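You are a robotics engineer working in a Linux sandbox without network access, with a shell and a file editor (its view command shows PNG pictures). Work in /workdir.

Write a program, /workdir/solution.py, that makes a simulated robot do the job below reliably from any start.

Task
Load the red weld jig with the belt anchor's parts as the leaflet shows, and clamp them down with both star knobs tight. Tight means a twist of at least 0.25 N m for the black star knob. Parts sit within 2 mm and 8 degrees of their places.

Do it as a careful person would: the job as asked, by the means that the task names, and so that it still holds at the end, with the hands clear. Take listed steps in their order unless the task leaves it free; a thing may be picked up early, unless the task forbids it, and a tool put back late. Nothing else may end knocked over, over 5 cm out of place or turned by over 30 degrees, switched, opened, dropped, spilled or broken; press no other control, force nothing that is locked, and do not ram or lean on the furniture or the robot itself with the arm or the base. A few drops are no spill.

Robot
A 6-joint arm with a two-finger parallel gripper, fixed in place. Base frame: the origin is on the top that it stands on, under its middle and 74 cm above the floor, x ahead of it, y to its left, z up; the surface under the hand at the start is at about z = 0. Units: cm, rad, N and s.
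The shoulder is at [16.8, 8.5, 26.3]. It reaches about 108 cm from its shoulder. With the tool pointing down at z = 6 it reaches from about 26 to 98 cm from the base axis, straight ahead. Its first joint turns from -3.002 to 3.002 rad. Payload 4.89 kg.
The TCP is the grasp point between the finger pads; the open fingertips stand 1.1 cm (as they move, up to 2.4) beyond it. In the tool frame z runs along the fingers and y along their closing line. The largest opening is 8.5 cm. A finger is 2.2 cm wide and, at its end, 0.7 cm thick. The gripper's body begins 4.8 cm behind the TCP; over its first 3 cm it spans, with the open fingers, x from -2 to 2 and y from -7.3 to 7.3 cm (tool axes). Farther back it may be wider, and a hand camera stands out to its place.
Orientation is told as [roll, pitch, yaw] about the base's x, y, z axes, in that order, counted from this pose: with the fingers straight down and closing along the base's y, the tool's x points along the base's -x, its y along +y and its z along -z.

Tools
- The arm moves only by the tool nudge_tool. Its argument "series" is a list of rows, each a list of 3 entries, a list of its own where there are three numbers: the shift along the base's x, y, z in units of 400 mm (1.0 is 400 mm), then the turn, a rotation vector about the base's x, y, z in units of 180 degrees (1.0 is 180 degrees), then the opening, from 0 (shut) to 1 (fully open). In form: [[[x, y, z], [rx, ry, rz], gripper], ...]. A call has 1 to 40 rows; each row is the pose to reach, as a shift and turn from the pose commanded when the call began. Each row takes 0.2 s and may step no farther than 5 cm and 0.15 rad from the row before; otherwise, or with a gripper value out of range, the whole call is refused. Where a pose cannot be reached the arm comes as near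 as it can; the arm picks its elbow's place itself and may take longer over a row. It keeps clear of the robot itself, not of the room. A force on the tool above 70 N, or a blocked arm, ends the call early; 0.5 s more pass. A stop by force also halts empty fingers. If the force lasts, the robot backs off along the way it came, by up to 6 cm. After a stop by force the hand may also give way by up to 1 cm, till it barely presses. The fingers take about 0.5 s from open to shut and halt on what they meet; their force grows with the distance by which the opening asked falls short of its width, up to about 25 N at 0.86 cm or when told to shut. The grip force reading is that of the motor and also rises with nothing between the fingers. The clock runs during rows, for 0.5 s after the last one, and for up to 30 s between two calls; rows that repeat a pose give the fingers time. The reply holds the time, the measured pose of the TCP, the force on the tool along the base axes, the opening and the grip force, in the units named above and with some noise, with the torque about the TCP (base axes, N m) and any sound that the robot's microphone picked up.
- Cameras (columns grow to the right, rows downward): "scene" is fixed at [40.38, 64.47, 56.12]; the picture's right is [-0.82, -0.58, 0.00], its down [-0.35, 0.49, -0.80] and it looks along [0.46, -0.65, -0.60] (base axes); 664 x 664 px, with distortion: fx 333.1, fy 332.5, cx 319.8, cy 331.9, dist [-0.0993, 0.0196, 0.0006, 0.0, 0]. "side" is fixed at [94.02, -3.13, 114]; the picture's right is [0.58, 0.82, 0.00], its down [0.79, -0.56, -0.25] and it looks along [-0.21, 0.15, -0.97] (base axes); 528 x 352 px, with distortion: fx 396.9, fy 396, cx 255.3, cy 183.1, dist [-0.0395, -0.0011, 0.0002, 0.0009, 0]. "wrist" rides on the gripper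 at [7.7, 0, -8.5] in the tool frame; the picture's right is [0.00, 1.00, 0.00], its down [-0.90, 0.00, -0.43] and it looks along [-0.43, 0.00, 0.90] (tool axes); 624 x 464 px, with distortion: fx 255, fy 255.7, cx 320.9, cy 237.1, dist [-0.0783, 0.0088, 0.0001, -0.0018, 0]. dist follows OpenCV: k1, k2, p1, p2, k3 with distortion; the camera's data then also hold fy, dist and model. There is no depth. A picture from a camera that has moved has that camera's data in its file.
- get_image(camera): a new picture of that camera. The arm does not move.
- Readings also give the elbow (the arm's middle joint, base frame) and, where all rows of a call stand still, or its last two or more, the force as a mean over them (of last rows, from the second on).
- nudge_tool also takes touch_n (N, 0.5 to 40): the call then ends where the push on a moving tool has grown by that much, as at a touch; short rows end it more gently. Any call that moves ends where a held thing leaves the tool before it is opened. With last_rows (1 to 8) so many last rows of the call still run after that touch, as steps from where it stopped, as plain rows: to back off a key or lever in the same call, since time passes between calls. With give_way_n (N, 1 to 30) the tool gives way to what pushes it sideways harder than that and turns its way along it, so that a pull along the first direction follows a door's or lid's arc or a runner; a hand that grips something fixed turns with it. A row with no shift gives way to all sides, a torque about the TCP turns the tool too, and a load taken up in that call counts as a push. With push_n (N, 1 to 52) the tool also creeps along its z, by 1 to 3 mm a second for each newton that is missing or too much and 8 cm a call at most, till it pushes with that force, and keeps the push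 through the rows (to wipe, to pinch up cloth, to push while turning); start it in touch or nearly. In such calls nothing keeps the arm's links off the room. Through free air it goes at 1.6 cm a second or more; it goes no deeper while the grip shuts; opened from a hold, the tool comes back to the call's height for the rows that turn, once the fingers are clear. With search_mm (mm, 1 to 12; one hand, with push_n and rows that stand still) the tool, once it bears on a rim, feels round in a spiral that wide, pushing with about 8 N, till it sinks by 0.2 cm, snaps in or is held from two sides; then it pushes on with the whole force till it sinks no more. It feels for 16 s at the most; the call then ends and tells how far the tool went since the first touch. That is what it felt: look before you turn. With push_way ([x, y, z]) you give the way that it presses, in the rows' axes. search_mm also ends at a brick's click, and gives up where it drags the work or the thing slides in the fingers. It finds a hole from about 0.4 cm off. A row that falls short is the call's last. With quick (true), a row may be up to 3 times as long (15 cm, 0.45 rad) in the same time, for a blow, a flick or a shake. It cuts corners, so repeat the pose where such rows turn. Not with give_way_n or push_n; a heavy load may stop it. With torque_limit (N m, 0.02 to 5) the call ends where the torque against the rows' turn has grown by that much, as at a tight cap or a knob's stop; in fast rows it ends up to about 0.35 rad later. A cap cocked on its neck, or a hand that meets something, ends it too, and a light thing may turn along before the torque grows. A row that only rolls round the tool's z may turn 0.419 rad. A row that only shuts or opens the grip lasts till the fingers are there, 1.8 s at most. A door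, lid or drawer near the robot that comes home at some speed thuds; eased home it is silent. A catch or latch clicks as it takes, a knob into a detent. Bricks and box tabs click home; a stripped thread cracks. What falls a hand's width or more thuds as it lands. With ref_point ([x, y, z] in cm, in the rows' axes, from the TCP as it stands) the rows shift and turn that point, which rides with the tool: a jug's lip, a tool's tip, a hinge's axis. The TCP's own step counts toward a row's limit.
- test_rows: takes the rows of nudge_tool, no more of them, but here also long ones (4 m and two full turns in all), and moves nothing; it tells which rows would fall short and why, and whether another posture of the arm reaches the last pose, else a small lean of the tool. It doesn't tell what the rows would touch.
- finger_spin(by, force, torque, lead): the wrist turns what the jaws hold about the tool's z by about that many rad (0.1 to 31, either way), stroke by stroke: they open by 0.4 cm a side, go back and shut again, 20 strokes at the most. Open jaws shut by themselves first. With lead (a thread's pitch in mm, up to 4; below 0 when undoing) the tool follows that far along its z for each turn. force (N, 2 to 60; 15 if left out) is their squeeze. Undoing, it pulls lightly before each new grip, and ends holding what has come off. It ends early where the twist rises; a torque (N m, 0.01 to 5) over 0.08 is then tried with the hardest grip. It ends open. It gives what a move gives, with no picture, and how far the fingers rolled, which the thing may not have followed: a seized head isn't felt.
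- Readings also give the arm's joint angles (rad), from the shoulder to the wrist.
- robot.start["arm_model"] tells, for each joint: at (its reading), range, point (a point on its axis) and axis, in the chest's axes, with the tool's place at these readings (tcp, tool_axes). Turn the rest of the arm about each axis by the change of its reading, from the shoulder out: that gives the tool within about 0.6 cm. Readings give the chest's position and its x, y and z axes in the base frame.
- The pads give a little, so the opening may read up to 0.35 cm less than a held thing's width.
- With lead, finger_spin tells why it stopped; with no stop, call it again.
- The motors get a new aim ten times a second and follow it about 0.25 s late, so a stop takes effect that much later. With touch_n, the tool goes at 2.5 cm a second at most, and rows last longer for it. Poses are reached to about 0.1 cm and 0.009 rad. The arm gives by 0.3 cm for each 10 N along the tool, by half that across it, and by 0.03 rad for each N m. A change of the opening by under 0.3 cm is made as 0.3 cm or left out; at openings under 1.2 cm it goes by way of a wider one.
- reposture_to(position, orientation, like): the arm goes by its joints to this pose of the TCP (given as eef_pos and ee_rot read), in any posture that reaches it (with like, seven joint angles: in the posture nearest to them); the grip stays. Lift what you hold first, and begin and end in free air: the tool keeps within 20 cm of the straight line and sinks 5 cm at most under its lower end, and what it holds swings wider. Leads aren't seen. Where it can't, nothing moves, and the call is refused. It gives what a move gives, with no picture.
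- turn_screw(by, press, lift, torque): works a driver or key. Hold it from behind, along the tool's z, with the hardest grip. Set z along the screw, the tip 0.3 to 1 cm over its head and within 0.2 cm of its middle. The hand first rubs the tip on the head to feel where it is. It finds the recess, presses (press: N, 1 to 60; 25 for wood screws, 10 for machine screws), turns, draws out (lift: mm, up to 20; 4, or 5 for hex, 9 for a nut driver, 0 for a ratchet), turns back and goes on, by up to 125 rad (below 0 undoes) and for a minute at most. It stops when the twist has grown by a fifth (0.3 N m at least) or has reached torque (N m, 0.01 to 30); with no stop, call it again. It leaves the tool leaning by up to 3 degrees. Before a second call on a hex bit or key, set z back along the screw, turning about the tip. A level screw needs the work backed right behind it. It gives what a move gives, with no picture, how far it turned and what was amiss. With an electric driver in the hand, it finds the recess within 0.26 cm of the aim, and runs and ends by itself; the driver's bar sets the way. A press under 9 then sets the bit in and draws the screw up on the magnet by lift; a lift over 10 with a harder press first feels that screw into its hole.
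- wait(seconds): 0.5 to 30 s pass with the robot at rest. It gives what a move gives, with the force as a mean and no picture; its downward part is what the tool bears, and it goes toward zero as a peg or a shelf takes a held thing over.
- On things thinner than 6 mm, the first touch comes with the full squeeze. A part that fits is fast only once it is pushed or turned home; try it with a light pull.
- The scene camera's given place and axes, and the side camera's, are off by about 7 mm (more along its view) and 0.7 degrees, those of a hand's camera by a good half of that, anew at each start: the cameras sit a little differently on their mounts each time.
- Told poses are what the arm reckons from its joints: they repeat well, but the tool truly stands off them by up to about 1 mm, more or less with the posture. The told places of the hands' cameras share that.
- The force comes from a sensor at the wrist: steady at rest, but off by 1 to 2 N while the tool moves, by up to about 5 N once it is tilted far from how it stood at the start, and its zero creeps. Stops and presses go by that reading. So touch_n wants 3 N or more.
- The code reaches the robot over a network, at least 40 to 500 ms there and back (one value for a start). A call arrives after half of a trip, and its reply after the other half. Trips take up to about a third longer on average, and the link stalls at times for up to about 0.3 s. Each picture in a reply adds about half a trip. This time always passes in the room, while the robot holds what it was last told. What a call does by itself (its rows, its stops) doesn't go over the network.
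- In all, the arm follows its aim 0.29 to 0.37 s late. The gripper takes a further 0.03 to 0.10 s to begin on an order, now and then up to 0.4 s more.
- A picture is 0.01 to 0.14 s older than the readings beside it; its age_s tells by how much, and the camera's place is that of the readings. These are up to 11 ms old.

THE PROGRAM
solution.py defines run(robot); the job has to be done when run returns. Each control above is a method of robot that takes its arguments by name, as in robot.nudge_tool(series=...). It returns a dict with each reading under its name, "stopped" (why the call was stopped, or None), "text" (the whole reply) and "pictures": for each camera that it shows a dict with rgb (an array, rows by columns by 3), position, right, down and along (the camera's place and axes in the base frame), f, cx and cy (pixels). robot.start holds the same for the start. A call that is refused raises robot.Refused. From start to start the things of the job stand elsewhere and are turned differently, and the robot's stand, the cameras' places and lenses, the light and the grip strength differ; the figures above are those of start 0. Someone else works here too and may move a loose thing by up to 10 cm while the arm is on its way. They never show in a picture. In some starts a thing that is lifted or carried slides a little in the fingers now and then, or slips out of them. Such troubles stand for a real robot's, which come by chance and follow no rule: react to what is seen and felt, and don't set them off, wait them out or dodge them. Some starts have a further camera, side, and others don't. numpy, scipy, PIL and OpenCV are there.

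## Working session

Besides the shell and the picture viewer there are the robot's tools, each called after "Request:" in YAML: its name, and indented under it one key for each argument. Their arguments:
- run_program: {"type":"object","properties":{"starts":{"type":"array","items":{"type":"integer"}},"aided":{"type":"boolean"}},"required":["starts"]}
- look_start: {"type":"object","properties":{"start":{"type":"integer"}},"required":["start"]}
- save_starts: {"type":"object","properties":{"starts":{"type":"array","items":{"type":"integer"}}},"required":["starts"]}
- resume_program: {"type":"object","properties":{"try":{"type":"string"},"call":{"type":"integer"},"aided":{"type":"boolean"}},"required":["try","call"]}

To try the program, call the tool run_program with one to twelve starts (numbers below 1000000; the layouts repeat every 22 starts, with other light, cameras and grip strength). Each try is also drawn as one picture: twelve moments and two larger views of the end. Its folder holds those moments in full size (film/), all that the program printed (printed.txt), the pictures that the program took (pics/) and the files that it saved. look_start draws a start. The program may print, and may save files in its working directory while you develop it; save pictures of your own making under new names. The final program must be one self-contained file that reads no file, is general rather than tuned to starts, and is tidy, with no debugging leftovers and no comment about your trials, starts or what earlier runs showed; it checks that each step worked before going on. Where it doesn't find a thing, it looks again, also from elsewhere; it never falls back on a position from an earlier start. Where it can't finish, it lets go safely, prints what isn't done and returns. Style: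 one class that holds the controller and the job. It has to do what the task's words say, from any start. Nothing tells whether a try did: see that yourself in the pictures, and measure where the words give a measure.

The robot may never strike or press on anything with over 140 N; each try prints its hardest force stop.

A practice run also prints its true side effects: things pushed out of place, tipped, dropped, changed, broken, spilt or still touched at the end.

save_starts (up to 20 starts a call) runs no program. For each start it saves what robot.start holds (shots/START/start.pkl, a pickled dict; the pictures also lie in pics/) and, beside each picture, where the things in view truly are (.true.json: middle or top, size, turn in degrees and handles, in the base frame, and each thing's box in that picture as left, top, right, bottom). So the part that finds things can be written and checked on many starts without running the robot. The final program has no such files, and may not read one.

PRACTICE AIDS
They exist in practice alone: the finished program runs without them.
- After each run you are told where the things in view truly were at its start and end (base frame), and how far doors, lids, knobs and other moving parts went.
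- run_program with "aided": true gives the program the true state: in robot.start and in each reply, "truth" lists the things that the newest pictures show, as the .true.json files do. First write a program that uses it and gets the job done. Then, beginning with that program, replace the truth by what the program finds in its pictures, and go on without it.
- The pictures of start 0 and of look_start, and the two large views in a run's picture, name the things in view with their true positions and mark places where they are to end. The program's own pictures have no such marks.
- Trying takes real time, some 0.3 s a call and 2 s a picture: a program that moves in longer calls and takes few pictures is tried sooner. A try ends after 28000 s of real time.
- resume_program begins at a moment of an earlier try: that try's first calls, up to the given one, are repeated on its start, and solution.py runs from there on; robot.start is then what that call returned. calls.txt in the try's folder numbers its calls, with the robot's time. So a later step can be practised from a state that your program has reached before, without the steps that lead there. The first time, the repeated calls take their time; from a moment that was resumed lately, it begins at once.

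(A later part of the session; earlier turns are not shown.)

```bash
cd /workdir/dev/src; cat 00_head.py 10_geometry.py 20_models.py
```

```text
"""Loads the red weld jig with the belt anchor's parts and clamps them down with the star knobs."""
from contextlib import suppress
from functools import lru_cache
from itertools import compress, islice, product
from types import SimpleNamespace as Record

import cv2
import numpy as np
from numpy.linalg import inv, norm
from scipy.spatial.distance import cdist
from scipy.spatial.transform import Rotation

UP = np.array([0.0, 0.0, 1.0])
# ----------------------------------------------------------------------------------------------
# Poses and solids (cm, rad; a pose is a 4 x 4 matrix)
# ----------------------------------------------------------------------------------------------

def pose(x=0.0, y=0.0, z=0.0, yaw=0.0):
    c, s = np.cos(yaw), np.sin(yaw)
    return np.array([[c, -s, 0, x], [s, c, 0, y], [0, 0, 1, z], [0, 0, 0, 1.0]])


def twist(vector):
    """The pose with shift vector[:3] and rotation vector vector[3:]."""
    frame = np.eye(4)
    frame[:3, :3] = cv2.Rodrigues(np.array(vector[3:], float))[0]
    frame[:3, 3] = vector[:3]
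    return frame


def tilt(about_x=0.0, about_y=0.0):
    return twist([0, 0, 0, about_x, 0, 0]) @ twist([0, 0, 0, 0, about_y, 0])


def rotation_vector(frame):
    return Rotation.from_matrix(frame[:3, :3]).as_rotvec()


def apply(frame, points):
    return np.asarray(points, float) @ frame[:3, :3].T + frame[:3, 3]


def shifted(frame, shift):
    return pose(*shift) @ frame


def moved(frame, vector, pivot):
    """The pose turned about a pivot by vector[3:] and shifted by vector[:3]."""
    return shifted(twist(vector) @ shifted(frame, -pivot), pivot)


def yaw_of(frame):
    return np.arctan2(frame[1, 0], frame[0, 0])


def separation(one, other):
    """How far two poses are apart, a tenth of a radian counting as a centimetre."""
    return norm((one - other)[:3, 3]) + 7.1 * norm((one - other)[:3, :3])


def unit(vectors):
    return vectors / np.maximum(np.linalg.norm(vectors, axis=-1, keepdims=True), 1e-9)


def loft(first, second):
    """The convex solid between two like polygons: its corners, faces and edges."""
    n = len(first)
    corners = np.array([*first, *second], float)
    faces = [[i, (i + 1) % n, (i + 1) % n + n, i + n] for i in range(n)]
    faces += [list(range(n)), list(range(n, 2 * n))]
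    planes = []
    for face in faces:
        ring = corners[face]
        normal = unit(np.cross(ring, np.roll(ring, -1, 0)).sum(0))
        normal *= np.sign(normal @ (ring.mean(0) - corners.mean(0)))
        planes.append([*normal, -normal @ ring.mean(0)])
    edges = []
    for i in range(n):
        j = (i + 1) % n
        edges += [(i, j, i, n), (i + n, j + n, i, n + 1), (j, j + n, i, j)]
    return Record(corners=corners, faces=faces, planes=np.array(planes), edges=edges)


def prism(outline, z0, z1):
    return loft([(x, y, z0) for x, y in outline], [(x, y, z1) for x, y in outline])


def bar(profile, x0, x1):
    return loft([(x0, y, z) for y, z in profile], [(x1, y, z) for y, z in profile])


def box(x0, x1, y0, y1, z0, z1):
    return prism([(x0, y0), (x1, y0), (x1, y1), (x0, y1)], z0, z1)


def rod(x, y, radius, z0, z1, top_radius=None, sides=16):
    angles = np.arange(sides) * 2 * np.pi / sides
    return loft(*[[(x + r * np.cos(a), y + r * np.sin(a), z) for a in angles]
                  for r, z in ((radius, z0), (top_radius or radius, z1))])


def stack_planes(solids):
    """The solids' planes as one array; short lists are filled up by repeating."""
    most = max(len(solid.planes) for solid in solids)
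    return np.array([np.resize(solid.planes, (most, 4)) for solid in solids])


def distance(planes, points):
    """Signed distance (a lower bound) of each point from the nearest of the solids."""
    flat = planes.reshape(-1, 4)
    side = points @ flat[:, :3].T + flat[:, 3]
    return side.reshape(len(points), *planes.shape[:2]).max(2).min(1)


def hidden(planes, points, eye):
    """Which of the points one of the solids hides from the eye."""
    flat = planes.reshape(-1, 4).astype(np.float32)
    size = (len(points), *planes.shape[:2])
    start = (points.astype(np.float32) @ flat[:, :3].T + flat[:, 3]).reshape(size)
    end = (flat[:, :3] @ eye + flat[:, 3]).astype(np.float32).reshape(size[1:])
    with np.errstate(divide="ignore", invalid="ignore"):
        crossing = start / (start - end)
    enter = np.where(start > 0, np.where(end > 0, 2, crossing), 0).max(2)
    leave = np.where((start <= 0) & (end > 0), crossing, 1).min(2)
    return (enter < leave).any(1)


def shape(solids, holes=(), step=0.3):
    """A rigid body of solids with upright holes (x, y, radius, z0, z1), sampled along its edges."""
    planes = stack_planes(solids)
    rows = []
    for solid in solids:
        for i, j, left, right in solid.edges:
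            a, b = solid.corners[i], solid.corners[j]
            count = int(np.linalg.norm(b - a) / step + 0.63)
            rows += [(a + (b - a) * (k + 0.5) / count, unit(b - a), solid.planes[left, :3],
                      solid.planes[right, :3]) for k in range(count)]
    points, _, one, two = np.array(rows).transpose(1, 0, 2)
    bend = (one * two).sum(1, keepdims=True)
    over_one, over_two = unit(one * bend - two), unit(two * bend - one)
    buried = [distance(planes, points + 0.02 * way) < 0
              for way in (one + over_one, two + over_two, one + two)]
    seam = np.where(buried[2], buried[0] & buried[1], buried[0] | buried[1])
    rows = [row for row, drop in zip(rows, seam) if not drop]
    lifts = [unit(row[2] + row[3]) for row in rows]
    concave = (buried[2] & ~seam)[~seam]
    for k in np.nonzero(concave)[0]:
        point, tangent, one, two = rows[k]
        if distance(planes, (point + 0.02 * (one - two))[None])[0] < 0:
            one, two = two, one
        rows[k], lifts[k] = (point, tangent, one, one + 1e-3 * two), unit(one - two)
    sharp = [c or row[2] @ row[3] < 0.9 for row, c in zip(rows, concave)]
    edge_count = len(rows)
    for x, y, radius, z0, z1 in holes:
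        for angle in np.arange(14) * np.pi / 7:
            out = np.array([np.cos(angle), np.sin(angle), 0])
            for z, up in ((z1, UP), (z0, -UP)):
                rows.append((np.array([x, y, z]) + radius * out, np.cross(UP, out), up, -out))
                lifts.append(up)
                sharp.append(True)
    points, tangents, one, two = np.array(rows).transpose(1, 0, 2)
    return Record(solids=solids, holes=holes, planes=planes, points=points, tangents=tangents,
                  one=one, two=two, lifted=points + 0.03 * np.array(lifts), sharp=np.array(sharp),
                  rims=np.arange(len(rows)) >= edge_count, corners=np.vstack([solid.corners for solid in solids]))
# ----------------------------------------------------------------------------------------------
# The jig, the parts and the leaflet's plan (the jig's x runs along the channel, y to the back)
# ----------------------------------------------------------------------------------------------

SHEET = 0.25
BORE = 0.5
SIDES = (-1, 1)


def pin(x, y, z0, z1, radius=0.45):
    return [rod(x, y, radius, z0, z1 - 0.65), rod(x, y, radius, z1 - 0.65, z1, 0.16)]


def jig_shape():
    solids = [box(-15, 15, -10, 8.8, 0, 1.6), box(-4.4, 4.4, -2, 2, 1.6, 3),
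              box(-4.8, 4.8, -9.1, -6.9, 1.6, 1.63)]
    for s in SIDES:
        solids += [box(s * 5.2, s * 8.8, 3.2, 7, 1.6, 3), box(s * 8.3, s * 10.5, -9.1, -7.1, 1.6, 5.8),
                   *pin(s * 2.6, 0, 3, 9), *pin(s * 7.6, 0, 1.6, 4.7), *pin(s * 11.2, 0, 1.6, 5.05),
                   *pin(s * 7, 5.4, 3, 5.05), rod(s * 9.4, -5.5, 0.39, 1.6, 8.15),
                   rod(s * 9.4, -8, 0.28, 5.8, 7.2),
                   rod(s * 13.6, -8.6, 0.61, 1.6, 1.75), rod(s * 13.6, 7.4, 0.61, 1.6, 1.75)]
    return shape(solids, step=0.5)


def channel_shape(length, width, height, holes):
    x, y = length / 2, width / 2
    walls = [box(-x, x, s * y, s * (y - SHEET), SHEET, height) for s in SIDES]
    return shape([box(-x, x, -y, y, 0, SHEET), *walls],
                 [(s * at, 0, BORE, 0, SHEET) for at in holes for s in SIDES])


def angle_shape(width, back, front):
    x = width / 2
    return shape([box(-x, x, back, front, 0, SHEET), box(-x, x, back, back + SHEET, SHEET, 4.04)],
                 [(0, 0, BORE, 0, SHEET)])


def knob_shape():
    lobe = [(0, 0, 0), (1.26, -0.73, 0), (2.03, -0.19, 0), (2.03, 0.19, 0), (1.26, 0.73, 0)]
    lobes = [prism(apply(pose(yaw=k * np.pi / 3), lobe)[:, :2], 1.3, 2.5) for k in range(6)]
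    return shape([rod(0, 0, 0.9, 0, 1.3), *lobes])


JIG = jig_shape()
BENCH = box(-70, 70, -24.5, 50.5, -0.01, 0)
LEAFLET = shape([bar([(0, 0.25), (15.15, 26.5), (15.4, 26.35), (0.25, 0.1)], -21, 21)], step=1)
EASEL = shape([bar([(-0.2, 0), (15.1, 26.5), (15.5, 26.5), (19.3, 0)], -21, 21)], step=1)
TOP_EDGE = pose(0, 15.27, 26.42) @ tilt(-np.pi / 6)
STAND = shape([box(-21, 15.1, -21.5, 13, 6.8, 10.3), rod(0, 0, 14, 0, 6.8), rod(6, 0, 7.7, 10.3, 34)], step=1)
SHAPES = {
    "block": shape([box(-3.1, 3.1, -2.2, 2.2, 0, 1.4)], [(s * 1.8, 0, 0.47, 0, 1.4) for s in SIDES]),
    "channel": channel_shape(26, 5.6, 2.78, (2.6, 7.6, 11.2)),
    "bracket": angle_shape(4.36, -2.55, 1.78),
    "doubler": channel_shape(10, 5, 4.25, (2.6,)),
    "bulkhead": angle_shape(4.86, -1.4, 1.385),
    "tube": shape([rod(0, 0, 1, 0, 4)], [(0, 0, 0.46, 0, 4)]),
    "nut": shape([box(-0.93, 0.93, -0.93, 0.93, 0, 0.9)], [(0, 0, 0.47, 0, 0.9)], step=0.2),
    "plate": channel_shape(10, 5, 1.45, (2.6,)),
    "strap": shape([bar([(-3.5, 0), (3.6, 0), (3.6, 0.55), (1.7, 1.38), (-3.5, 1.38)], -1.1, 1.1)],
                   [(0, 0, 0.43, 0, 1.38), (0, -2.5, 0.32, 0, 1.38)]),
    "knob": knob_shape(),
}
CHANNELS = ("channel", "doubler", "plate")
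TUBE_TOP = shape([rod(0, 0, 1, 3.9, 4)])
COLOURS = {"block": "copper", "bracket": "yellow", "strap": "yellow", "channel": "steel",
           "doubler": "steel", "plate": "steel", "tube": "steel", "bulkhead": "black", "nut": "black",
           "knob": "black"}
REPEATS = {"block": 2, "channel": 2, "doubler": 2, "plate": 2, "nut": 4, "knob": 6, "tube": 24,
           "bracket": 1, "bulkhead": 1, "strap": 1}
PEGBOARD = shape([box(-100, 100, 50.7, 56, 0, 53)], step=2.5)
POLE = shape([rod(-14, -14.5, 8, 10.3, 120, sides=8)], step=3)

# The leaflet's steps in their order: each part with its place in the jig.
PLAN = [
    *[("block", pose(s * 9.4, 0, 1.6)) for s in SIDES],
    ("channel", pose(0, 0, 3)),
    *[("bracket", pose(s * 7, 5.4, 3)) for s in SIDES],
    ("doubler", pose(0, 0, 3.25)),
    *[("bulkhead", pose(s * 7.6, 0, 3.25, -s * np.pi / 2)) for s in SIDES],
    *[("tube", pose(s * 2.6, 0, 3.5)) for s in SIDES],
    *[("nut", pose(s * x, y, 3.25)) for x, y in ((11.2, 0), (7, 5.4)) for s in SIDES],
    ("plate", pose(0, 0, 7.5)),
    *[("strap", pose(s * 9.4, -5.5, 5.8)) for s in SIDES],
    *[("knob", pose(s * 9.4, -5.5, 7.2)) for s in SIDES],
]
# Heights in the jig at which a part on its way down meets a pin's tip or an edge.
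ENTRIES = {"block": (5.05, 4.7), "channel": (9, 5.05), "bracket": (5.8, 5.05), "doubler": (9, 5.8),
           "bulkhead": (5.8, 4.7), "tube": (9,), "nut": (5.05,), "plate": (9,), "strap": (8.15, 7.2),
           "knob": (8.15,)}


def pinch(line, middle, width, depths=(2.2,), slides=(), skew=0.0, cost=0.0):
    """Two faces to hold a part by: their normal, the point between them and their distance.

    depths (below the part's top) and slides (along the faces) tell where the pads may go; skew is
    how far askew the fingers may close and still turn the part square to them.
    """
    return Record(line=np.array(line, float), middle=np.array(middle, float), width=width, depths=depths,
                  slides=(0, *slides), skew=skew, cost=cost)


def heading(yaw):
    return np.array([np.cos(yaw), np.sin(yaw), 0])


def channel_pinches(width, height, depths, slides):
    walls = [pinch(Y, (0, s * (width - SHEET) / 2, height / 2), SHEET, (min(height - 0.5, 2.2),), slides, 1.0, 1.0)
             for s in SIDES]
    return [pinch(Y, (0, 0, height / 2), width, depths, slides, 0.6), *walls, pinch(Z, (0, 0, height / 2), height)]


def angle_pinches(width, back, front, depths):
    return [pinch(Y, (0, back + SHEET / 2, 2), SHEET, depths, (1.3,), 1.0),
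            pinch(Z, (0, (back + front) / 2, SHEET / 2), SHEET, skew=1.0),
            pinch(X, (0, back + 0.3, 0.3), width, (1.5, 3.0), cost=3.0)]


X, Y, Z = np.eye(3)
PINCHES = {
    "block": [pinch(Y, (0, 0, 0.7), 4.4, (1.15,), (1, 2), 0.2), pinch(X, (0, 0, 0.7), 6.2, (1.15,), (1,), 0.2, 0.2),
              pinch(Z, (0, 0, 0.7), 1.4, skew=1.0)],
    "channel": channel_pinches(5.6, 2.78, (2.0, 1.0), ()),
    "bracket": angle_pinches(4.4, -2.55, 1.8, (1.0, 2.2)),
    "doubler": channel_pinches(5.0, 4.25, (1.4, 2.5), (2, 3.6)),
    "bulkhead": angle_pinches(4.9, -1.4, 1.4, (2.0, 1.2)),
    "tube": [pinch(heading(k * np.pi / 12), (0, 0, 2), 2.0, (1.9,)) for k in range(12)],
    "nut": [pinch(line, (0, 0, 0.45), 1.86, (0.7,), (0.5,), 0.8) for line in (X, Y)],
    "plate": channel_pinches(5.0, 1.45, (1.15,), (2, 3.6)),
    "strap": [pinch(X, (0, -0.4, 0.7), 2.2, (1.1,), (1.2, 2.2), 1.0), pinch(Y, (0, 0.05, 0.5), 7.1, (1.2,), (), 0.2, 1.5),
              pinch(Z, (0, -0.8, 0.69), 1.38, skew=1.0)],
    "knob": [*[pinch(heading((k + 0.5) * np.pi / 3), (0, 0, 1.9), 3.7, (1.5,), (), 0.6) for k in range(3)],
             *[pinch(heading(k * np.pi / 3), (0, 0, 1.9), 4.06, (1.5,), cost=4.0) for k in range(3)]],
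}
# How a toppled part can lie: its own direction that points down, and the turns it takes to right it.
TOPPLES = {
    "block": [(X, 1), (Y, 1)],
    "tube": [(X, 1)],
    "nut": [(X, 1)],
    "strap": [(X, 1), (-X, 1), (-Y, 1), (Z, 2)],
    "bracket": [(X, 1), (-X, 1), (-Y, 2), (unit(3.75 * Y + 4.1 * Z), 3)],
    "bulkhead": [(X, 1), (-X, 1), (-Y, 2), (unit(3.75 * Y + 2.55 * Z), 3)],
    "knob": [(unit(1.3 * Y - 0.95 * Z), 1), (Y, 1), (Z, 2)],
    **{kind: [(X, 1), (Y, 2), (Z, 2)] for kind in CHANNELS},
}
REVERSIBLE = ("block", "tube", "nut")


def grounded(kind, place):
    """The part's pose, turned as given, with its middle over the origin and its lowest point at z = 0."""
    corners = apply(place, SHAPES[kind].corners)
    return shifted(place, -np.array([*(corners.min(0) + corners.max(0))[:2] / 2, corners[:, 2].min()]))


def lying(kind, down):
    """The pose in which the part rests with this direction of its own pointing down."""
    axis = np.cross(down, -UP) if abs(down[2]) < 0.99 else X
    return grounded(kind, twist([0, 0, 0, *unit(axis) * np.arccos(-down[2])]))


@lru_cache(maxsize=None)
def rests(kind):
    """Every way the part can lie, as (its direction that points down, turns from upright)."""
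    yaws = np.arange(REPEATS[kind]) * 2 * np.pi / REPEATS[kind]
    return [(-Z, 0), *[(Z, 0)] * (kind in REVERSIBLE),
            *[(apply(pose(yaw=yaw), down), count) for down, count in TOPPLES[kind] for yaw in yaws]]


def turns_to_right(kind, place):
    return max(rests(kind), key=lambda rest: -rest[0] @ place[2, :3])[1]


def levelled(kind, place, down):
    """The part's pose on the bench after the least turn that makes this direction of its own point down."""
    axis = np.cross(place[:3, :3] @ down, -UP)
    return grounded(kind, twist([0, 0, 0, *unit(axis) * np.arcsin(min(norm(axis), 1))]) @ place)


def is_perched(kind, place):
    """Whether the part lies on something other than the bare bench."""
    level = max(-down @ place[2, :3] for down, _ in rests(kind))
    return level < 0.99 or apply(place, SHAPES[kind].corners)[:, 2].min() > 0.6
```

```bash
cd /workdir/dev/src; cat 30_arm.py 40_vision.py
```

```text
# ----------------------------------------------------------------------------------------------
# The arm and the hand
# ----------------------------------------------------------------------------------------------

SHOULDER = np.array([6.0, 0.0, 26.3])
UPPER_ARM, FOREARM, WRIST_LINK, WRIST_OFFSET, HAND_LENGTH = 42.5, 39.2, 9.97, 13.4, 24.2
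JOINT_LOW = np.array([-2.9, -1.6, 0.14, -1.1, 0.45, -2.98])
JOINT_HIGH = np.array([2.9, 1.9, 2.78, 4.7, 2.7, 2.98])
POINT_DOWN = np.diag([-1.0, 1.0, -1.0, 1.0])
FULL_GAP = 8.5


def arm_axes(turn):
    return np.array([np.cos(turn), np.sin(turn), 0]), np.array([-np.sin(turn), np.cos(turn), 0])


def arm_chain(joints):
    """The elbow, the forearm's end and the wrist's centre (in the arm's plane), and the tool."""
    out, left = arm_axes(joints[0])
    slope = joints[1] + joints[2]
    droop = slope - joints[3]
    link = np.cos(droop) * out - np.sin(droop) * UP
    elbow = SHOULDER + UPPER_ARM * (np.sin(joints[1]) * out + np.cos(joints[1]) * UP)
    end = elbow + FOREARM * (np.sin(slope) * out + np.cos(slope) * UP)
    wrist = end + WRIST_OFFSET * left + WRIST_LINK * link
    z = np.cos(joints[4]) * left - np.sin(joints[4]) * (np.cos(droop) * UP + np.sin(droop) * out)
    x = -link * np.cos(joints[5]) - np.cross(z, link) * np.sin(joints[5])
    tool = np.eye(4)
    tool[:3] = np.column_stack([x, np.cross(z, x), z, wrist + HAND_LENGTH * z])
    return elbow, end, wrist, tool


def joints_for(tool, limited=True):
    """The joint angles for a pose of the tool, or None if it is out of reach."""
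    x, z = tool[:3, 0], tool[:3, 2]
    wrist = tool[:3, 3] - HAND_LENGTH * z - SHOULDER
    radius = np.hypot(wrist[0], wrist[1])
    if limited and radius < WRIST_OFFSET + 4:
        return None
    turn = np.arctan2(wrist[1], wrist[0]) - np.arcsin(min(WRIST_OFFSET / radius, 1))
    out, left = arm_axes(turn)
    droop = np.arctan2(-z @ out, -z[2])
    link = np.cos(droop) * out - np.sin(droop) * UP
    ahead, height = (wrist - WRIST_LINK * link) @ out, wrist[2] - WRIST_LINK * link[2]
    bend = (ahead ** 2 + height ** 2 - UPPER_ARM ** 2 - FOREARM ** 2) / (2 * UPPER_ARM * FOREARM)
    elbow = np.arccos(np.clip(bend, -1, 1))
    lift = np.arctan2(ahead, height) - np.arctan2(FOREARM * np.sin(elbow),
                                                  UPPER_ARM + FOREARM * np.cos(elbow))
    joints = np.array([turn, lift, elbow, lift + elbow - droop, np.arccos(np.clip(z @ left, -1, 1)),
                       np.arctan2(link @ tool[:3, 1], -link @ x)])
    if limited and not ((joints > JOINT_LOW) & (joints < JOINT_HIGH)).all():
        return None
    return joints


def arm_spheres(joints):
    """Centres and radii of spheres that cover the arm from the shoulder to the flange."""
    elbow, end, wrist, tool = arm_chain(joints)
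    left, z = arm_axes(joints[0])[1], tool[:3, 2]
    corner, heel = end + WRIST_OFFSET * left, end + 1.5 * unit(end - elbow)
    links = [(SHOULDER + 13.8 * left, elbow + 13.8 * left, 5.2, 12), (elbow + 17.5 * left, elbow, 6.0, 4),
             (elbow, end, 4.1, 12), (heel, heel, 5.0, 1), (end - 2.5 * left, corner, 4.2, 5),
             (corner + 0.25 * (corner - wrist), wrist, 4.2, 4), (wrist - 2.5 * z, wrist + 10 * z, 4.2, 6)]
    return (np.vstack([np.linspace(a, b, count) for a, b, _, count in links]),
            np.concatenate([np.full(count, radius) for _, _, radius, count in links]))


def fingertip(gap):
    """How far the fingertips stand beyond the TCP at this opening."""
    return np.sqrt(5.75 ** 2 - (gap / 2 - 0.55) ** 2) - 3.35


@lru_cache(maxsize=None)
def hand_shape(gap):
    """The gripper and its camera in the tool's frame; the first two solids are the pads."""
    y, tip = gap / 2, fingertip(gap)
    swing = 0.8 * (1 - gap / FULL_GAP) - 0.13
    knuckle_y, knuckle_z = 3.06 + 3.18 * np.cos(swing), -8.35 + 3.18 * np.sin(swing)
    links = [
        (1.1, [(y, tip), (y + 0.7, tip), (y + 0.7, tip - 3.75), (y, tip - 3.75)]),
        (0.75, [(y + 0.7, tip - 0.6), (y + 1.3, tip - 1.3), (y + 1.45, tip - 3.9), (y + 0.7, tip - 3.9)]),
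        (1.35, [(y + 0.2, tip - 3.8), (y + 1.5, tip - 3.8), (y + 3.1, tip - 4.6), (y + 3.1, tip - 5.6),
                (y + 0.2, tip - 5.0)]),
        (1.95, [(y + 0.15, tip - 4.3), (y + 1.35, tip - 4.3), (2.2, -8), (0.6, -7.5)]),
        (1.35, [(y + 2, tip - 4.7), (y + 3.1, tip - 4.7), (knuckle_y + 0.8, knuckle_z),
                (knuckle_y, knuckle_z - 0.8), (3, -9)])]
    solids = [bar([(s * a, b) for a, b in profile], -half, half) for half, profile in links for s in SIDES]
    solids += [box(-3.4, 3.4, -4, 4, -14, -6.4), box(3.4, 10, -2.4, 2.4, -12.5, -7)]
    return shape(solids, step=0.6)
# ----------------------------------------------------------------------------------------------
# Pictures
# ----------------------------------------------------------------------------------------------

def camera_pose(picture):
    frame = np.eye(4)
    axes = np.array([picture["right"], picture["down"], picture["along"]], float).T
    frame[:3, :3] = Rotation.from_matrix(axes).as_matrix()
    frame[:3, 3] = picture["position"]
    return frame


def make_view(picture, tool, mount, gap):
    """A hand-camera picture without its distortion, with the pixels that the hand leaves free."""
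    rgb = np.asarray(picture["rgb"])
    size = (int(rgb.shape[1] * 1.14), int(rgb.shape[0] * 1.1))
    focal, centre = float(picture["f"]), np.array(size) / 2
    lens = np.array([[focal, 0, picture["cx"]], [0, picture.get("fy", focal), picture["cy"]], [0, 0, 1]])
    ideal = np.array([[focal, 0, centre[0]], [0, focal, centre[1]], [0, 0, 1]])
    u, v = cv2.initUndistortRectifyMap(lens, np.array(picture.get("dist", np.zeros(5)), float), None,
                                       ideal, size, cv2.CV_32FC1)
    image = cv2.remap(rgb, u, v, cv2.INTER_CUBIC, borderMode=cv2.BORDER_REPLICATE).astype(np.float32)
    framed = (u > 2) & (v > 2) & (u < rgb.shape[1] - 3) & (v < rgb.shape[0] - 3)
    view = Record(tool=tool, camera=tool @ mount, focal=focal, centre=centre, framed=framed, gap=gap,
                  hand=hand_shape(round(max(gap, 0.0), 1)))
    fingers = outline(view, view.hand.solids[:-1], inv(mount))
    view.free = framed & (cv2.dilate(fingers, np.ones((15, 15), np.uint8)) == 0)
    level = np.median(image[view.free])
    view.tones = cv2.GaussianBlur(np.sqrt((image + 2) / (level + 2)), (0, 0), 0.6)
    red, green, blue = cv2.split(np.log(cv2.GaussianBlur(image, (0, 0), 0.9) + 6))
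    view.colours = np.dstack([green, red - green, blue - green])
    return view


def project(view, points):
    """Pixels of points that are given in the camera's frame."""
    return points[..., :2] / np.maximum(points[..., 2:], 0.5) * view.focal + view.centre


def pixels(view, points):
    return project(view, apply(inv(view.camera), points))


def on_plane(view, uv, height):
    """Where the rays through these pixels meet the level plane at this height."""
    uv = np.asarray(uv, float)
    rays = np.concatenate([(uv - view.centre) / view.focal, np.ones_like(uv[..., :1])], -1)
    rays = rays @ view.camera[:3, :3].T
    eye = view.camera[:3, 3]
    return eye + rays * (height - eye[2]) / np.minimum(rays[..., 2:], -1e-3)


def sample(image, uv):
    """The image's nearest values at these pixels, zero outside it."""
    u, v = np.rint(uv[..., 0]).astype(int), np.rint(uv[..., 1]).astype(int)
    inside = (u >= 0) & (v >= 0) & (u < image.shape[1]) & (v < image.shape[0])
    values = image[v * inside, u * inside]
    values[~inside] = 0
    return values


def fill(canvas, uv, value):
    hull = cv2.convexHull(np.rint(np.clip(uv, -60000, 60000) * 16).astype(np.int32))
    cv2.fillConvexPoly(canvas, hull, value, cv2.LINE_8, 4)


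def outline(view, solids, relative):
    """The mask of solids whose pose in the camera's frame is given."""
    mask = np.zeros(view.framed.shape, np.uint8)
    for solid in solids:
        corners = apply(relative, solid.corners)
        ends = np.array([corners[list(edge[:2])] for edge in solid.edges])
        cut = ends[(ends[:, 0, 2] > 1) != (ends[:, 1, 2] > 1)]
        share = (1 - cut[:, :1, 2]) / (cut[:, 1:, 2] - cut[:, :1, 2])
        points = np.vstack([corners[corners[:, 2] > 1], cut[:, 0] + share * (cut[:, 1] - cut[:, 0])])
        if len(points) > 2:
            fill(mask, project(view, points), 1)
    return mask


def visible_edges(view, body, relative, covers=()):
    """The body's edge samples that show in the view, and their weights (contours count most).

    relative is the body's pose in the camera's frame; covers are other things, as (shape, pose).
    """
    eye = inv(relative)[:3, 3]
    sight = eye - body.points
    one, two = (sight * body.one).sum(1) > 0, (sight * body.two).sum(1) > 0
    points = apply(relative, body.points)
    shown = ((one != two) | (one & two & body.sharp)) & (points[:, 2] > 3)
    index = np.nonzero(shown & sample(view.framed, project(view, points)))[0]
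    place = view.camera @ relative
    blockers = [(body.planes, np.eye(4)), (view.hand.planes[:-1] - [0, 0, 0, 0.06], inv(view.tool) @ place)]
    blockers += [(cover.planes, inv(at) @ place) for cover, at in covers]
    for planes, frame in blockers:
        if len(index):
            index = index[~hidden(planes, apply(frame, body.lifted[index]), apply(frame, eye))]
    return index, np.where(one != two, 1.0, 0.6)[index]


def match_edges(view, body, relative, index, reach):
    """Seeks the picture's edge beside each sample: its pixel, normal, offset and strength."""
    uv = project(view, apply(relative, body.points[index]))
    along = unit(project(view, apply(relative, body.points[index] + 0.05 * body.tangents[index])) - uv)
    normal = along[:, ::-1] * [-1, 1]
    steps = np.arange(-reach - 1, reach + 1.01, 0.5)
    line = uv[:, None] + steps[:, None] * normal[:, None]
    profile = sum(cv2.remap(view.tones, (line + k * along[:, None]).astype(np.float32), None,
                            cv2.INTER_LINEAR) for k in (-1, 0, 1)) / 3
    slope = norm(profile[:, 2:] - profile[:, :-2], axis=2)
    before, here, after = slope[:, :-2], slope[:, 1:-1], slope[:, 2:]
    steps = steps[2:-2]
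    merit = ((here > before) & (here >= after)) * np.minimum(here, 0.25) * np.exp(-(steps / reach) ** 2)
    best = np.arange(len(index)), merit.argmax(1)
    curve = np.minimum(before[best] - 2 * here[best] + after[best], -1e-6)
    offset = steps[best[1]] + 0.25 * (before[best] - after[best]) / curve
    offset = np.where(merit[best] > 0, offset, reach)
    strength = np.minimum(here[best] / 0.06, 1) ** 2 * (merit[best] > 0)
    return uv + offset[:, None] * normal, normal, offset, strength


def fit_edges(views, body, relatives, spread, reaches, covers=()):
    """Fits a body's edges to the views.

    relatives(x) gives the body's pose in each view's camera frame, and x starts at zero with the
    given spread. Returns x and the share of the visible edges that the pictures bear out.
    """
    x, prior = np.zeros(len(spread)), np.diag(2 / np.array(spread, float) ** 2)
    support = 0.0
    for turn, reach in enumerate(reaches):
        frames = relatives(x)
        nudged = [relatives(x + 1e-4 * axis) for axis in np.eye(len(x))]
        if turn % 3 == 0:
            shown = [visible_edges(view, body, frame, covers) for view, frame in zip(views, frames)]
        rows = []
        for k, (view, (index, weight)) in enumerate(zip(views, shown)):
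            if len(index) > 5:
                found, normal, offset, strength = match_edges(view, body, frames[k], index, reach)
                misses = [((project(view, apply(each[k], body.points[index])) - found) * normal).sum(1)
                          for each in nudged]
                rows.append(np.column_stack([offset, strength, weight, (misses + offset).T / 1e-4]))
        if not rows:
            return x, 0.0
        rows = np.vstack(rows)
        (offset, strength, weight), slopes = rows[:, :3].T, rows[:, 3:]
        step = np.zeros(len(x))
        for scale in (0.8, 0.5, 0.35, 0.35):
            trust = strength * weight / (1 + ((slopes @ step - offset) / (scale * reach)) ** 2) ** 2
            step = np.linalg.solve(slopes.T @ (trust[:, None] * slopes) + prior,
                                   slopes.T @ (trust * offset) - prior @ x)
        x = x + step
        support = np.average(strength * np.exp(-((slopes @ step - offset) / 1.1) ** 2), weights=weight)
    return x, support


def fit_place(views, body, place, reaches=(4, 3, 2, 2, 1.5, 1.5), covers=(), spread=(1, 1, 0.3)):
    """Refines a body's place: x, y and yaw, or with a spread of six numbers in every way."""
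    axes = np.eye(6)[[0, 1, 5] if len(spread) == 3 else slice(6)]
    pivot, cameras = apply(place, body.corners.mean(0)), [inv(view.camera) for view in views]

    def relatives(x):
        at = moved(place, x @ axes, pivot)
        return [camera @ at for camera in cameras]

    x, support = fit_edges(views, body, relatives, spread, reaches, covers)
    return moved(place, x @ axes, pivot), support


def wood_tint(view):
    """The bench top's two colour ratios: the commonest yellowish ones within the arm's reach."""
    rows, columns = np.nonzero(view.free[::3, ::3])
    places = on_plane(view, np.column_stack([columns, rows]) * 3, 0)
    tints = view.colours[rows * 3, columns * 3, 1:][norm(places[:, :2] - SHOULDER[:2], axis=1) < 100]
    warmth = tints[:, 0] - tints[:, 1]
    return np.median(tints[warmth > 0.8 * np.percentile(warmth, 85)], axis=0)


def find_jig(view, tint):
    """The jig's place from its red plate, or None."""
    redness = (view.colours[..., 1:] - tint).sum(2)
    red = ((redness > 0.22) & (view.colours[..., 2] - tint[1] > 0.08) & view.free).astype(np.uint8)
    red = cv2.morphologyEx(red, cv2.MORPH_OPEN, np.ones((3, 3), np.uint8))
    found = []
    for contour in cv2.findContours(red, cv2.RETR_EXTERNAL, cv2.CHAIN_APPROX_NONE)[0]:
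        if len(contour) < 60:
            continue
        rim = on_plane(view, contour[:, 0], 1.3)[:, :2].astype(np.float32)
        middle, (a, b), angle = cv2.minAreaRect(rim)
        if abs(max(a, b) - 30) < 4 and abs(min(a, b) - 18.8) < 4:
            for turn in (0, np.pi):
                guess = pose(*middle, 0, np.radians(angle + 90 * (b > a)) + turn) @ pose(0, 0.6)
                found.append(fit_place([view], JIG, guess, (6, 5, 4, 3, 2, 2, 1.5), spread=(3, 3, 0.3)))
    place, support = max(found, key=lambda each: each[1], default=(None, 0))
    return place if support > 0.35 else None


def calibrate(views, mount, jig):
    """Fits the camera's place on the hand, together with the jig's, to views from all sides."""
    def relatives(x):
        return [inv(view.tool @ mount @ twist(x[:6])) @ jig @ pose(x[6], x[7], 0, x[8]) for view in views]

    x, support = fit_edges(views, JIG, relatives, [0.4] * 3 + [0.01] * 3 + [2, 2, 0.1],
                           (12, 9, 7, 5, 4, 3, 2, 2, 1.5, 1.5))
    return mount @ twist(x[:6]), jig @ pose(x[6], x[7], 0, x[8]), support
```

```bash
cd /workdir/dev/src; cat 45_detect.py 47_fallen.py
```

```text
LEAST_MERIT, SURE_MERIT, SURE_AGAIN, SURE_FALLEN, SURE_OUTLINE = 0.3, 0.35, 0.38, 0.45, 0.65


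def find_leaflet(view, near, tint):
    """The leaflet's place near a given one, from its pale margin against the wood, or None."""
    slope = [(0.5 * t, 0.87 * t) for t in np.linspace(1, 28, 10)]
    along = np.linspace(-20, 20, 15)
    on = [(x, 0.3, 0.5) for x in along] + [(s * 20.4, *at) for s in SIDES for at in slope]
    off = [(x, -1, 0) for x in along] + [(s * 22.4, *at) for s in SIDES for at in [(-1, 0), (0, 0), *slope]]
    guesses = [near @ pose(x, y, 0, yaw) for x in range(-16, 17) for y in np.arange(-9.8, 10, 0.7)
               for yaw in np.arange(-0.35, 0.36, 0.035)]
    points = np.array([apply(guess, on + off) for guess in guesses], np.float32)
    level, red, blue = cv2.split(view.colours - np.float32([np.median(view.colours[view.free, 0]), *tint]))
    paper = np.where((blue - red > 0.15) & (red < 0) & (level > -0.4), 1, -1) * view.free
    votes = sample(paper, pixels(view, points))
    merit = votes[:, :len(on)].sum(1) - votes[:, len(on):].sum(1)
    place, support = fit_place([view], LEAFLET, guesses[merit.argmax()], (8, 6, 4, 3, 2, 2), spread=(2, 2, 0.1))
    return place if support > 0.25 else None


def ramp(values, low, high):
    return np.clip((values - low) / (high - low), 0, 1)


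def silhouette(view, body, place):
    return outline(view, body.solids, inv(view.camera) @ place) > 0


def grown(mask, width):
    return cv2.dilate(mask.astype(np.uint8), np.ones((2 * width + 1,) * 2, np.uint8)) > 0


def read_bench(view, tint, jig, fixtures):
    """Notes where the view shows the bench top, and how much each pixel there looks like a part."""
    view.fixtures = fixtures
    covered = outline(view, [BENCH], inv(view.camera) @ jig) == 0
    for body, place in fixtures:
        covered |= silhouette(view, body, place)
    covered = covered.astype(np.uint8)
    centres, radii = arm_spheres(joints_for(view.tool, False))
    for centre, radius in zip(apply(inv(view.camera), centres), radii):
        if centre[2] > radius + 4:
            ball = centre + 1.15 * radius * unit(rod(0, 0, 1, -0.6, 0.6).corners)
            fill(covered, project(view, ball), 1)
    view.bench = view.free & ~grown(covered, 2)
    level, red, blue = cv2.split(view.colours - np.float32([0, *tint]))
    wooden = view.bench & (abs(red) < 0.07) & (abs(blue) < 0.09)
    for _ in range(3):
        sums = cv2.resize(np.dstack([level * wooden, wooden]), None, fx=1 / 4, fy=1 / 4, interpolation=cv2.INTER_AREA)
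        sums = cv2.GaussianBlur(sums, (0, 0), 3) + 0.02 * cv2.GaussianBlur(sums, (0, 0), 12) + 1e-9
        shade = level - cv2.resize(sums[..., 0] / sums[..., 1], level.shape[::-1])
        wooden &= shade > -0.17
    copper = ramp(red, 0.07, 0.2) * ramp(blue + 1.8 * red, -0.15, 0.05)
    yellow = ramp(-blue, 0.12, 0.35) * (1 - copper) * ramp(shade, -1.9, -1.3)
    plain = (1 - copper) * (1 - yellow)
    neutral = ramp(blue - red, 0.08, 0.28)
    glare = 0.8 * ramp(shade, 0.14, 0.3)
    view.looks = {
        "copper": np.maximum(copper, glare * (1 - yellow) * (1 - neutral)),
        "yellow": np.maximum(yellow, glare * (1 - copper) * (1 - neutral) * ramp(-blue, 0, 0.1)),
        "ring": plain * np.maximum(neutral, ramp(-shade, 0.5, 0.9)) * cv2.dilate(neutral * ramp(shade, -1.2, -0.7), np.ones((9, 9))),
        "steel": plain * np.maximum(neutral, 0.7 * ramp(-shade, 0.1, 0.45)) * ramp(shade, -2.2, -1.0),
        "black": plain * np.maximum(neutral * ramp(-shade, 0.1, 0.5), ramp(-shade, 0.35, 0.9))}
    greyer = cv2.blur(blue - red, (3, 3)) - np.median((blue - red)[wooden] if wooden.any() else 0)
    view.looks["mirror"] = np.maximum(view.looks["steel"], plain * ramp(greyer, 0.025, 0.065) * ramp(shade, -2.2, -1.0))


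def coloured(kind, place):
    """The part's colour and the shape that shows it: upright steel mirrors the bench."""
    if kind == "tube" and place[2, 2] > 0.9:
        return Record(colour="ring", body=TUBE_TOP)
    on_end = kind in CHANNELS and abs(place[2, 0]) > 0.9
    return Record(colour="mirror" if on_end else COLOURS[kind], body=SHAPES[kind])


def best_overlays(view, kind, rest, evidence, blob):
    """Slides the part's outline over a blob at each yaw: the best few as (gain, place)."""
    body = coloured(kind, rest).body
    corners = apply(rest, body.corners)
    height = corners[:, 2].mean()
    period = 2 * np.pi / (REPEATS[kind] if rest[2, 2] > 0.9 else 1)
    count = int(period * min(norm(corners[:, :2], axis=1).max(), 7) / 0.65) or 1
    rows, columns = np.nonzero(blob)
    anchor = on_plane(view, [columns.mean(), rows.mean()], height)
    found = []
    for yaw in np.arange(count) * period / count:
        place = pose(*anchor[:2], 0, yaw) @ rest
        outlines = [pixels(view, apply(place, solid.corners)) for solid in body.solids]
        corner = np.floor(np.vstack(outlines).min(0))
        size = (np.vstack(outlines).max(0) - corner + 2).astype(int)
        if size.max() > 600:
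            continue
        template = np.zeros(size[::-1], np.float32)
        for uv in outlines:
            fill(template, uv - corner, 1)
        if template.sum() > 4 * len(rows):
            continue
        low = np.array([columns.min(), rows.min()]) - size * 2 // 3
        span = np.array([np.ptp(columns), np.ptp(rows)]) + size * 4 // 3 + 2
        window = cv2.warpAffine(evidence, np.float32([[1, 0, -low[0]], [0, 1, -low[1]]]), span)
        _, gain, _, at = cv2.minMaxLoc(cv2.matchTemplate(window, template, cv2.TM_CCORR))
        middle = on_plane(view, pixels(view, anchor) + low + at - corner, height)
        found.append((gain, pose(*middle[:2], 0, yaw) @ rest))
    peaks = [each for k, each in enumerate(found) if each[0] >= max(found[k - 1][0], found[(k + 1) % len(found)][0])]
    return sorted(peaks, key=lambda each: -each[0])[:4]


def propose(view, kinds, taken, toppled):
    """Rough (kind, place) guesses for the blobs that no known part accounts for."""
    tries = [(kind, rest) for kind in kinds
             for rest in [np.eye(4), *[lying(kind, down) for down, _ in TOPPLES[kind] if toppled]]]
    guesses = []
    for colour in sorted({coloured(*each).colour for each in tries}):
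        evidence = np.float32((2 * view.looks[colour] - 1) * (view.bench & ~taken))
        for _ in range(3):
            solid = cv2.morphologyEx(np.uint8(evidence > 0.1), cv2.MORPH_OPEN, np.ones((3, 3), np.uint8))
            count, labels, stats, middles = cv2.connectedComponentsWithStats(solid)
            for label in range(1, count):
                per_cm = view.focal / apply(inv(view.camera), on_plane(view, middles[label], 1))[2]
                if per_cm < 3.5 or stats[label, cv2.CC_STAT_AREA] < 1.3 * per_cm ** 2:
                    continue
                found = [(gain, kind, place) for kind, rest in tries if coloured(kind, rest).colour == colour
                         for gain, place in best_overlays(view, kind, rest, evidence, labels == label)]
                if not found:
                    evidence[labels == label] = 0
                    continue
                most, kind, place = max(found, key=lambda each: each[0])
                guesses += [each[1:] for each in found if each[0] >= 0.75 * most]
                evidence[grown(silhouette(view, SHAPES[kind], place), 2)] = 0
    return guesses


def in_sight(view, body, place, taken):
    """The share of the body's edges that the view shows against the bare bench."""
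    points = apply(inv(view.camera) @ place, body.points)
    return np.mean(sample(view.bench & ~taken, project(view, points)) & (points[:, 2] > 3))


def likeness(view, kind, place, taken):
    """How well the part's outline fits a blob of its colour, from 0 to 1."""
    mask = silhouette(view, SHAPES[kind], place)
    width = int(0.5 * view.focal / norm(place[:3, 3] - view.camera[:3, 3]))
    inside = silhouette(view, coloured(kind, place).body, place) & view.bench & ~taken
    around = grown(mask, width + 2) & ~grown(mask, 1) & view.bench & ~taken
    colours = ("steel", "mirror") if kind in CHANNELS else (coloured(kind, place).colour,)
    return max(looks[inside].sum() / (inside.sum() + 3) - looks[around].sum() / (around.sum() + 3)
               for looks in map(view.looks.get, colours))


def covered_by(view, parts):
    mask = np.zeros(view.free.shape, bool)
    for part in parts:
        mask |= silhouette(view, SHAPES[part.kind], part.place)
    return grown(mask, 2)


def same_place(kind, one, other, slack=0.7):
    """Whether two poses put the part's body and its holes in the same place, the same way up."""
    body = SHAPES[kind]
    marks = np.vstack([body.corners, body.points[body.rims]])
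    return abs(one[2, 2] - other[2, 2]) < 0.5 and cdist(apply(one, marks), apply(other, marks)).min(1).max() < slack


def overlap(one, other):
    """Whether two parts would share the same room."""
    return norm((one.place - other.place)[:2, 3]) < 1.5 or any(
        distance(SHAPES[a.kind].planes, apply(inv(a.place) @ b.place, SHAPES[b.kind].points)).min() < -0.1
        for a, b in ((one, other), (other, one)))


def hole_evidence(views, body, place):
    """Above zero where the views show the body's holes in their places, below where they show none."""
    votes = []
    for view in views:
        relative = inv(view.camera) @ place
        index = visible_edges(view, body, relative)[0]
        if body.rims[index].any():
            _, _, offset, strength = match_edges(view, body, relative, index[body.rims[index]], 2)
            votes += list(strength * np.exp(-(offset / 1.1) ** 2) - 0.35)
    return sum(votes) / (len(votes) + 8)


def examine(views, taken, kind, place):
    """Fits a guess to the views that show it: the part with its merit, or None if none shows it."""
    body = SHAPES[kind]
    shares = np.array([in_sight(view, body, place, mask) for view, mask in zip(views, taken)])
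    if shares.max() < 0.45:
        return None
    seeing = [(view, mask) for view, mask, share in zip(views, taken, shares) if share > 0.3]

    def match(at):
        return np.average([likeness(view, kind, at, mask) for view, mask in seeing], weights=shares[shares > 0.3])

    if match(place) < 0.2:
        return Record(kind=kind, place=place, merit=0.0)
    covers = views[0].fixtures
    place, support = fit_place([view for view, _ in seeing], body, place, covers=covers)
    if len(seeing) > 1:
        support = np.mean([fit_place([view], body, place, (2, 1.5), covers, (0.1, 0.1, 0.02))[1]
                           for view, _ in seeing])
    merit = support * match(place)
    holes = hole_evidence([view for view, _ in seeing], body, place)
    return Record(kind=kind, place=place, merit=merit, rank=merit * shares.sum() ** 0.15 * (1 + 0.4 * holes))


def find_parts(views, wanted, known, toppled):
    """Seeks parts of the wanted kinds (a list with repeats) beside the known ones; if toppled, in any way up."""
    taken = [covered_by(view, known) for view in views]
    guesses = []
    for view, mask in zip(views, taken):
        for kind, place in propose(view, sorted(set(wanted)), mask, toppled):
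            if not any(kind == other and same_place(kind, place, at) for other, at in guesses):
                guesses.append((kind, place))
    candidates = [examine(views, taken, *guess) for guess in guesses]
    candidates = [part for part in candidates if part and part.merit > LEAST_MERIT]
    wanted, found = list(wanted), []
    for part in sorted(candidates, key=lambda part: -part.rank):
        if part.kind in wanted and not any(overlap(part, other) for other in found + known):
            wanted.remove(part.kind)
            found.append(part)
    return found


def is_gone(view, part, others):
    """Whether the view shows the part's place without the part."""
    body, taken = SHAPES[part.kind], covered_by(view, others)
    return (in_sight(view, body, part.place, taken) > 0.7 and norm((view.camera - part.place)[:3, 3]) < 45
            and likeness(view, part.kind, part.place, taken) < 0.25
            and fit_place([view], body, part.place, (2, 1.5), view.fixtures, (0.1, 0.1, 0.02))[1] < 0.4)


def fit_hold(view, mount, grip):
    """The held part's pose in the tool's frame, and how well the view bears it out."""
    body, pivot = SHAPES[grip.kind], np.array([0, 0, fingertip(grip.width) - 0.6])

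    def shown(hold):
        return visible_edges(view, body, inv(mount) @ hold)[1].sum() + 1

    def best_fit(slides, reaches, spread):
        fits, usual = [], shown(grip.hold)
        for start in (moved(grip.hold, slide, pivot) for slide in slides):
            x, support = fit_edges([view], body, lambda x: [inv(mount) @ moved(start, x, pivot)], spread, reaches)
            hold = moved(start, x, pivot)
            holes = hole_evidence([view], body, view.tool @ hold) if grip.kind == "channel" else 0
            rank = support * min(1.8 * shown(hold) / usual, 1) + 0.5 * holes
            fits.append(Record(hold=hold, support=support, holes=holes, rank=rank))
        return max(fits, key=lambda fit: fit.rank)

    kept = best_fit([(0, y, 0, 0, 0, 0) for y in (0, -0.15, 0.15)], (4, 3, 2, 2, 1.5),
                    (0.1, 0.1, 0.025, 0.003, 0.004, 0.005))
    slides = [*product((-0.35, 0, 0.35), (0, 0.4), (-0.15, 0, 0.15))]
    if kept.support < 0.6 or (grip.kind == "channel" and kept.holes < 0.2):
        slides += product((-0.8, 0, 0.8), (0, 0.8), (-0.4, -0.2, 0, 0.2, 0.4))
        along = unit(np.cross(Y, grip.hold[:3, 2]))
        extent = apply(grip.hold, body.corners) @ along
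        slides += [(*-shift * along[::2], pitch) for shift in np.arange(extent.min(), extent.max(), 0.6)
                   for pitch in (-0.07, 0, 0.07) if abs(shift) > 0.9]
    slid = best_fit([(x, 0, z, 0, pitch, 0) for x, z, pitch in slides], (6, 4, 3, 2, 2, 1.5),
                    (0.3, 0.15, 0.3, 0.005, 0.1, 0.02))
    best = slid if slid.rank > kept.rank + 0.15 else kept
    return best.hold, best.support


def fit_seat(view, kind, place, covers):
    """How far (x, y, z, yaw) a loaded part stands off its place, and how well the view bears that out."""
    def fit(start):
        return fit_edges([view], SHAPES[kind], lambda x: [inv(view.camera) @ pose(*x[:3]) @ start @ pose(yaw=x[3])],
                         (0.1, 0.1, 0.1, 0.05), (4, 3, 2, 2, 1.5), covers)

    yaws = np.arange(6) * np.pi / 18 if kind == "knob" else [0]
    return max((fit(place @ pose(yaw=yaw)) for yaw in yaws), key=lambda each: each[1])
# ----------------------------------------------------------------------------------------------
# Finding a part that has fallen on other things and may lie in any way
# ----------------------------------------------------------------------------------------------

def strange_edges(view, covers):
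    """The view's sharp edges that none of the known things accounts for, as doubled directions."""
    doubled = ((cv2.Scharr(view.tones, -1, 1, 0) + 1j * cv2.Scharr(view.tones, -1, 0, 1)) ** 2).sum(2)
    slope = np.sqrt(doubled)
    sharpness = ramp(cv2.morphologyEx(abs(slope), cv2.MORPH_TOPHAT, np.ones((5, 5))), 0.4, 1.2)
    crest = cv2.Canny(np.int16(100 * slope.real), np.int16(100 * slope.imag), 50, 70, L2gradient=True) > 0
    known = np.uint8(grown(~view.free | silhouette(view, *view.fixtures[1]), 2))
    for body, place in covers:
        relative = inv(view.camera) @ place
        index = visible_edges(view, body, relative)[0]
        ends = [project(view, apply(relative, body.points[index] + s * 0.3 * body.tangents[index])) for s in SIDES]
        cv2.polylines(known, np.int32(np.rint(np.stack(ends, 1))), False, 1, 3)
    return doubled / (abs(doubled) + 1e-6) * sharpness * crest * (known == 0)


def blurred(edges, width):
    return cv2.GaussianBlur(edges.real, (0, 0), width) + 1j * cv2.GaussianBlur(edges.imag, (0, 0), width)


@lru_cache(maxsize=None)
def sketch(kind):
    """Some edge samples and inner points of a part round its middle, and how the samples show from each side."""
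    body, chance = SHAPES[kind], np.random.default_rng(0)
    middle, sides = body.corners.mean(0), unit(chance.normal(size=(400, 3)))
    weights = []
    for eye in middle + 27 * sides:
        one, two = (((eye - body.points) * normals).sum(1) > 0 for normals in (body.one, body.two))
        weights.append(((one != two) + 0.6 * (one & two & body.sharp)) * ~hidden(body.planes, body.lifted, eye))
    some = chance.permutation(len(body.points))[:200]
    inner = np.vstack([(solid.corners + solid.corners.mean(0)) / 2 for solid in body.solids])[:40]
    return Record(middle=middle, size=norm(np.ptp(body.corners, axis=0)), sides=sides, inner=inner - middle,
                  weights=np.float32(weights)[:, some], points=np.float32(body.points[some] - middle),
                  tangents=np.float32(body.tangents[some]))


def sketch_scores(view, edges, kind, turns, spots):
    """For many poses of a part, how well it lies along the given edges, and how much of it has its colour."""
    lines, to_camera = sketch(kind), inv(view.camera)
    turns, spots = np.float32(to_camera[:3, :3] @ turns), np.float32(apply(to_camera, spots))[:, None]
    weights = lines.weights[((spots @ turns)[:, 0] @ lines.sides.T).argmin(1)]
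    points, along, inner = (each @ turns.transpose(0, 2, 1) for each in (lines.points, lines.tangents, lines.inner))
    points += spots
    way = along[..., :2] - points[..., :2] / points[..., 2:] * along[..., 2:]
    way = (way[..., 0] - 1j * way[..., 1]) ** 2
    agreement = -(sample(edges, project(view, points)) * way).real / (abs(way) + 0.1)
    return ((agreement * weights).sum(1) / weights.sum(1) ** 0.5,
            sample(view.looks[COLOURS[kind]], project(view, inner + spots)).mean(1))


def likely_spots(views, edges, kind, around):
    """The few points round a given one where all the views show the most edges beside the part's colour."""
    size = sketch(kind).size
    grid = around * [1, 1, 0] + np.mgrid[-13:13:0.4, -13:13:0.4, 0.5:10:0.4].reshape(3, -1).T
    uvs = np.array([pixels(view, grid) for view in views])
    clues = [abs(blurred(each, 2)) * cv2.dilate(view.looks[COLOURS[kind]], np.ones((5, 5)))
             for view, each in zip(views, edges)]
    odds = np.array([sample(cv2.GaussianBlur(clue, (0, 0), 2.5 * size), uv) for clue, uv in zip(clues, uvs)])
    for _ in range(6):
        best = (odds + 0.002).prod(0).argmax()
        odds *= 1 - 0.8 * np.exp(-(norm(uvs - uvs[:, best, None], axis=2) / (10 + 5 * size)) ** 2)
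        yield grid[best]


def likely_poses(views, edges, kind, spot):
    """A few poses of the part near a spot that lie along the given edges, bred from a swarm of random ones."""
    lines, chance = sketch(kind), np.random.default_rng(0)
    spots = spot + chance.normal(size=(8000, 3)) * (0.3 + 0.1 * lines.size)
    turns = Rotation.random(len(spots), chance).as_matrix()
    for blur, count in zip(np.geomspace(2 + 0.3 * lines.size, 1.2, 9), np.geomspace(400, 6, 9).astype(int)):
        along, tinted = np.mean([sketch_scores(view, blurred(each, blur), kind, turns, spots)
                                 for view, each in zip(views, edges)], 0)
        order = np.argsort(-along * (tinted + 0.1))
        cells = np.round(np.column_stack([spots, 1.5 * turns[..., 2], abs(turns[..., 0])])[order] / 0.8)
        best = order[np.sort(np.unique(cells, axis=0, return_index=True)[1])[:count]]
        parents = np.resize(best, 2500)
        jumps = chance.normal(size=(len(parents), 6)) * chance.uniform(0.2, 1, (len(parents), 1)) * blur
        jumps[:len(best)] = 0
        spots = spots[parents] + 0.08 * jumps[:, :3]
        turns = Rotation.from_rotvec(0.3 / lines.size * jumps[:, 3:]).as_matrix() @ turns[parents]
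    return [twist([*at, *rotation_vector(turn)]) @ pose(*-lines.middle) for turn, at in zip(turns, spots[:len(best)])]


def find_fallen(views, kind, around, covers):
    """The likeliest pose of a part round a point, resting on the known things or the bench, and its merit."""
    body, edges = SHAPES[kind], [strange_edges(view, covers) for view in views]

    def judged(guess):
        place, support = fit_place(views, body, guess, covers=covers, spread=[1] * 3 + [0.3] * 3)
        if kind in REVERSIBLE and place[2, 2] < 0:
            place = place @ moved(np.eye(4), [0, 0, 0, np.pi, 0, 0], sketch(kind).middle)
        points = apply(place, body.points)
        gaps = np.min([points[:, 2], *(distance(cover.planes, apply(inv(at), points)) for cover, at in covers)], 0)
        new = not any(cover is body and same_place(kind, place, at) for cover, at in covers)
        return place, support * np.exp(-6 * np.mean(gaps < -0.15)) * (new and gaps.min() < 0.3)

    return max((judged(guess) for spot in likely_spots(views, edges, kind, around)
                for guess in likely_poses(views, edges, kind, spot)), key=lambda each: each[1])
```

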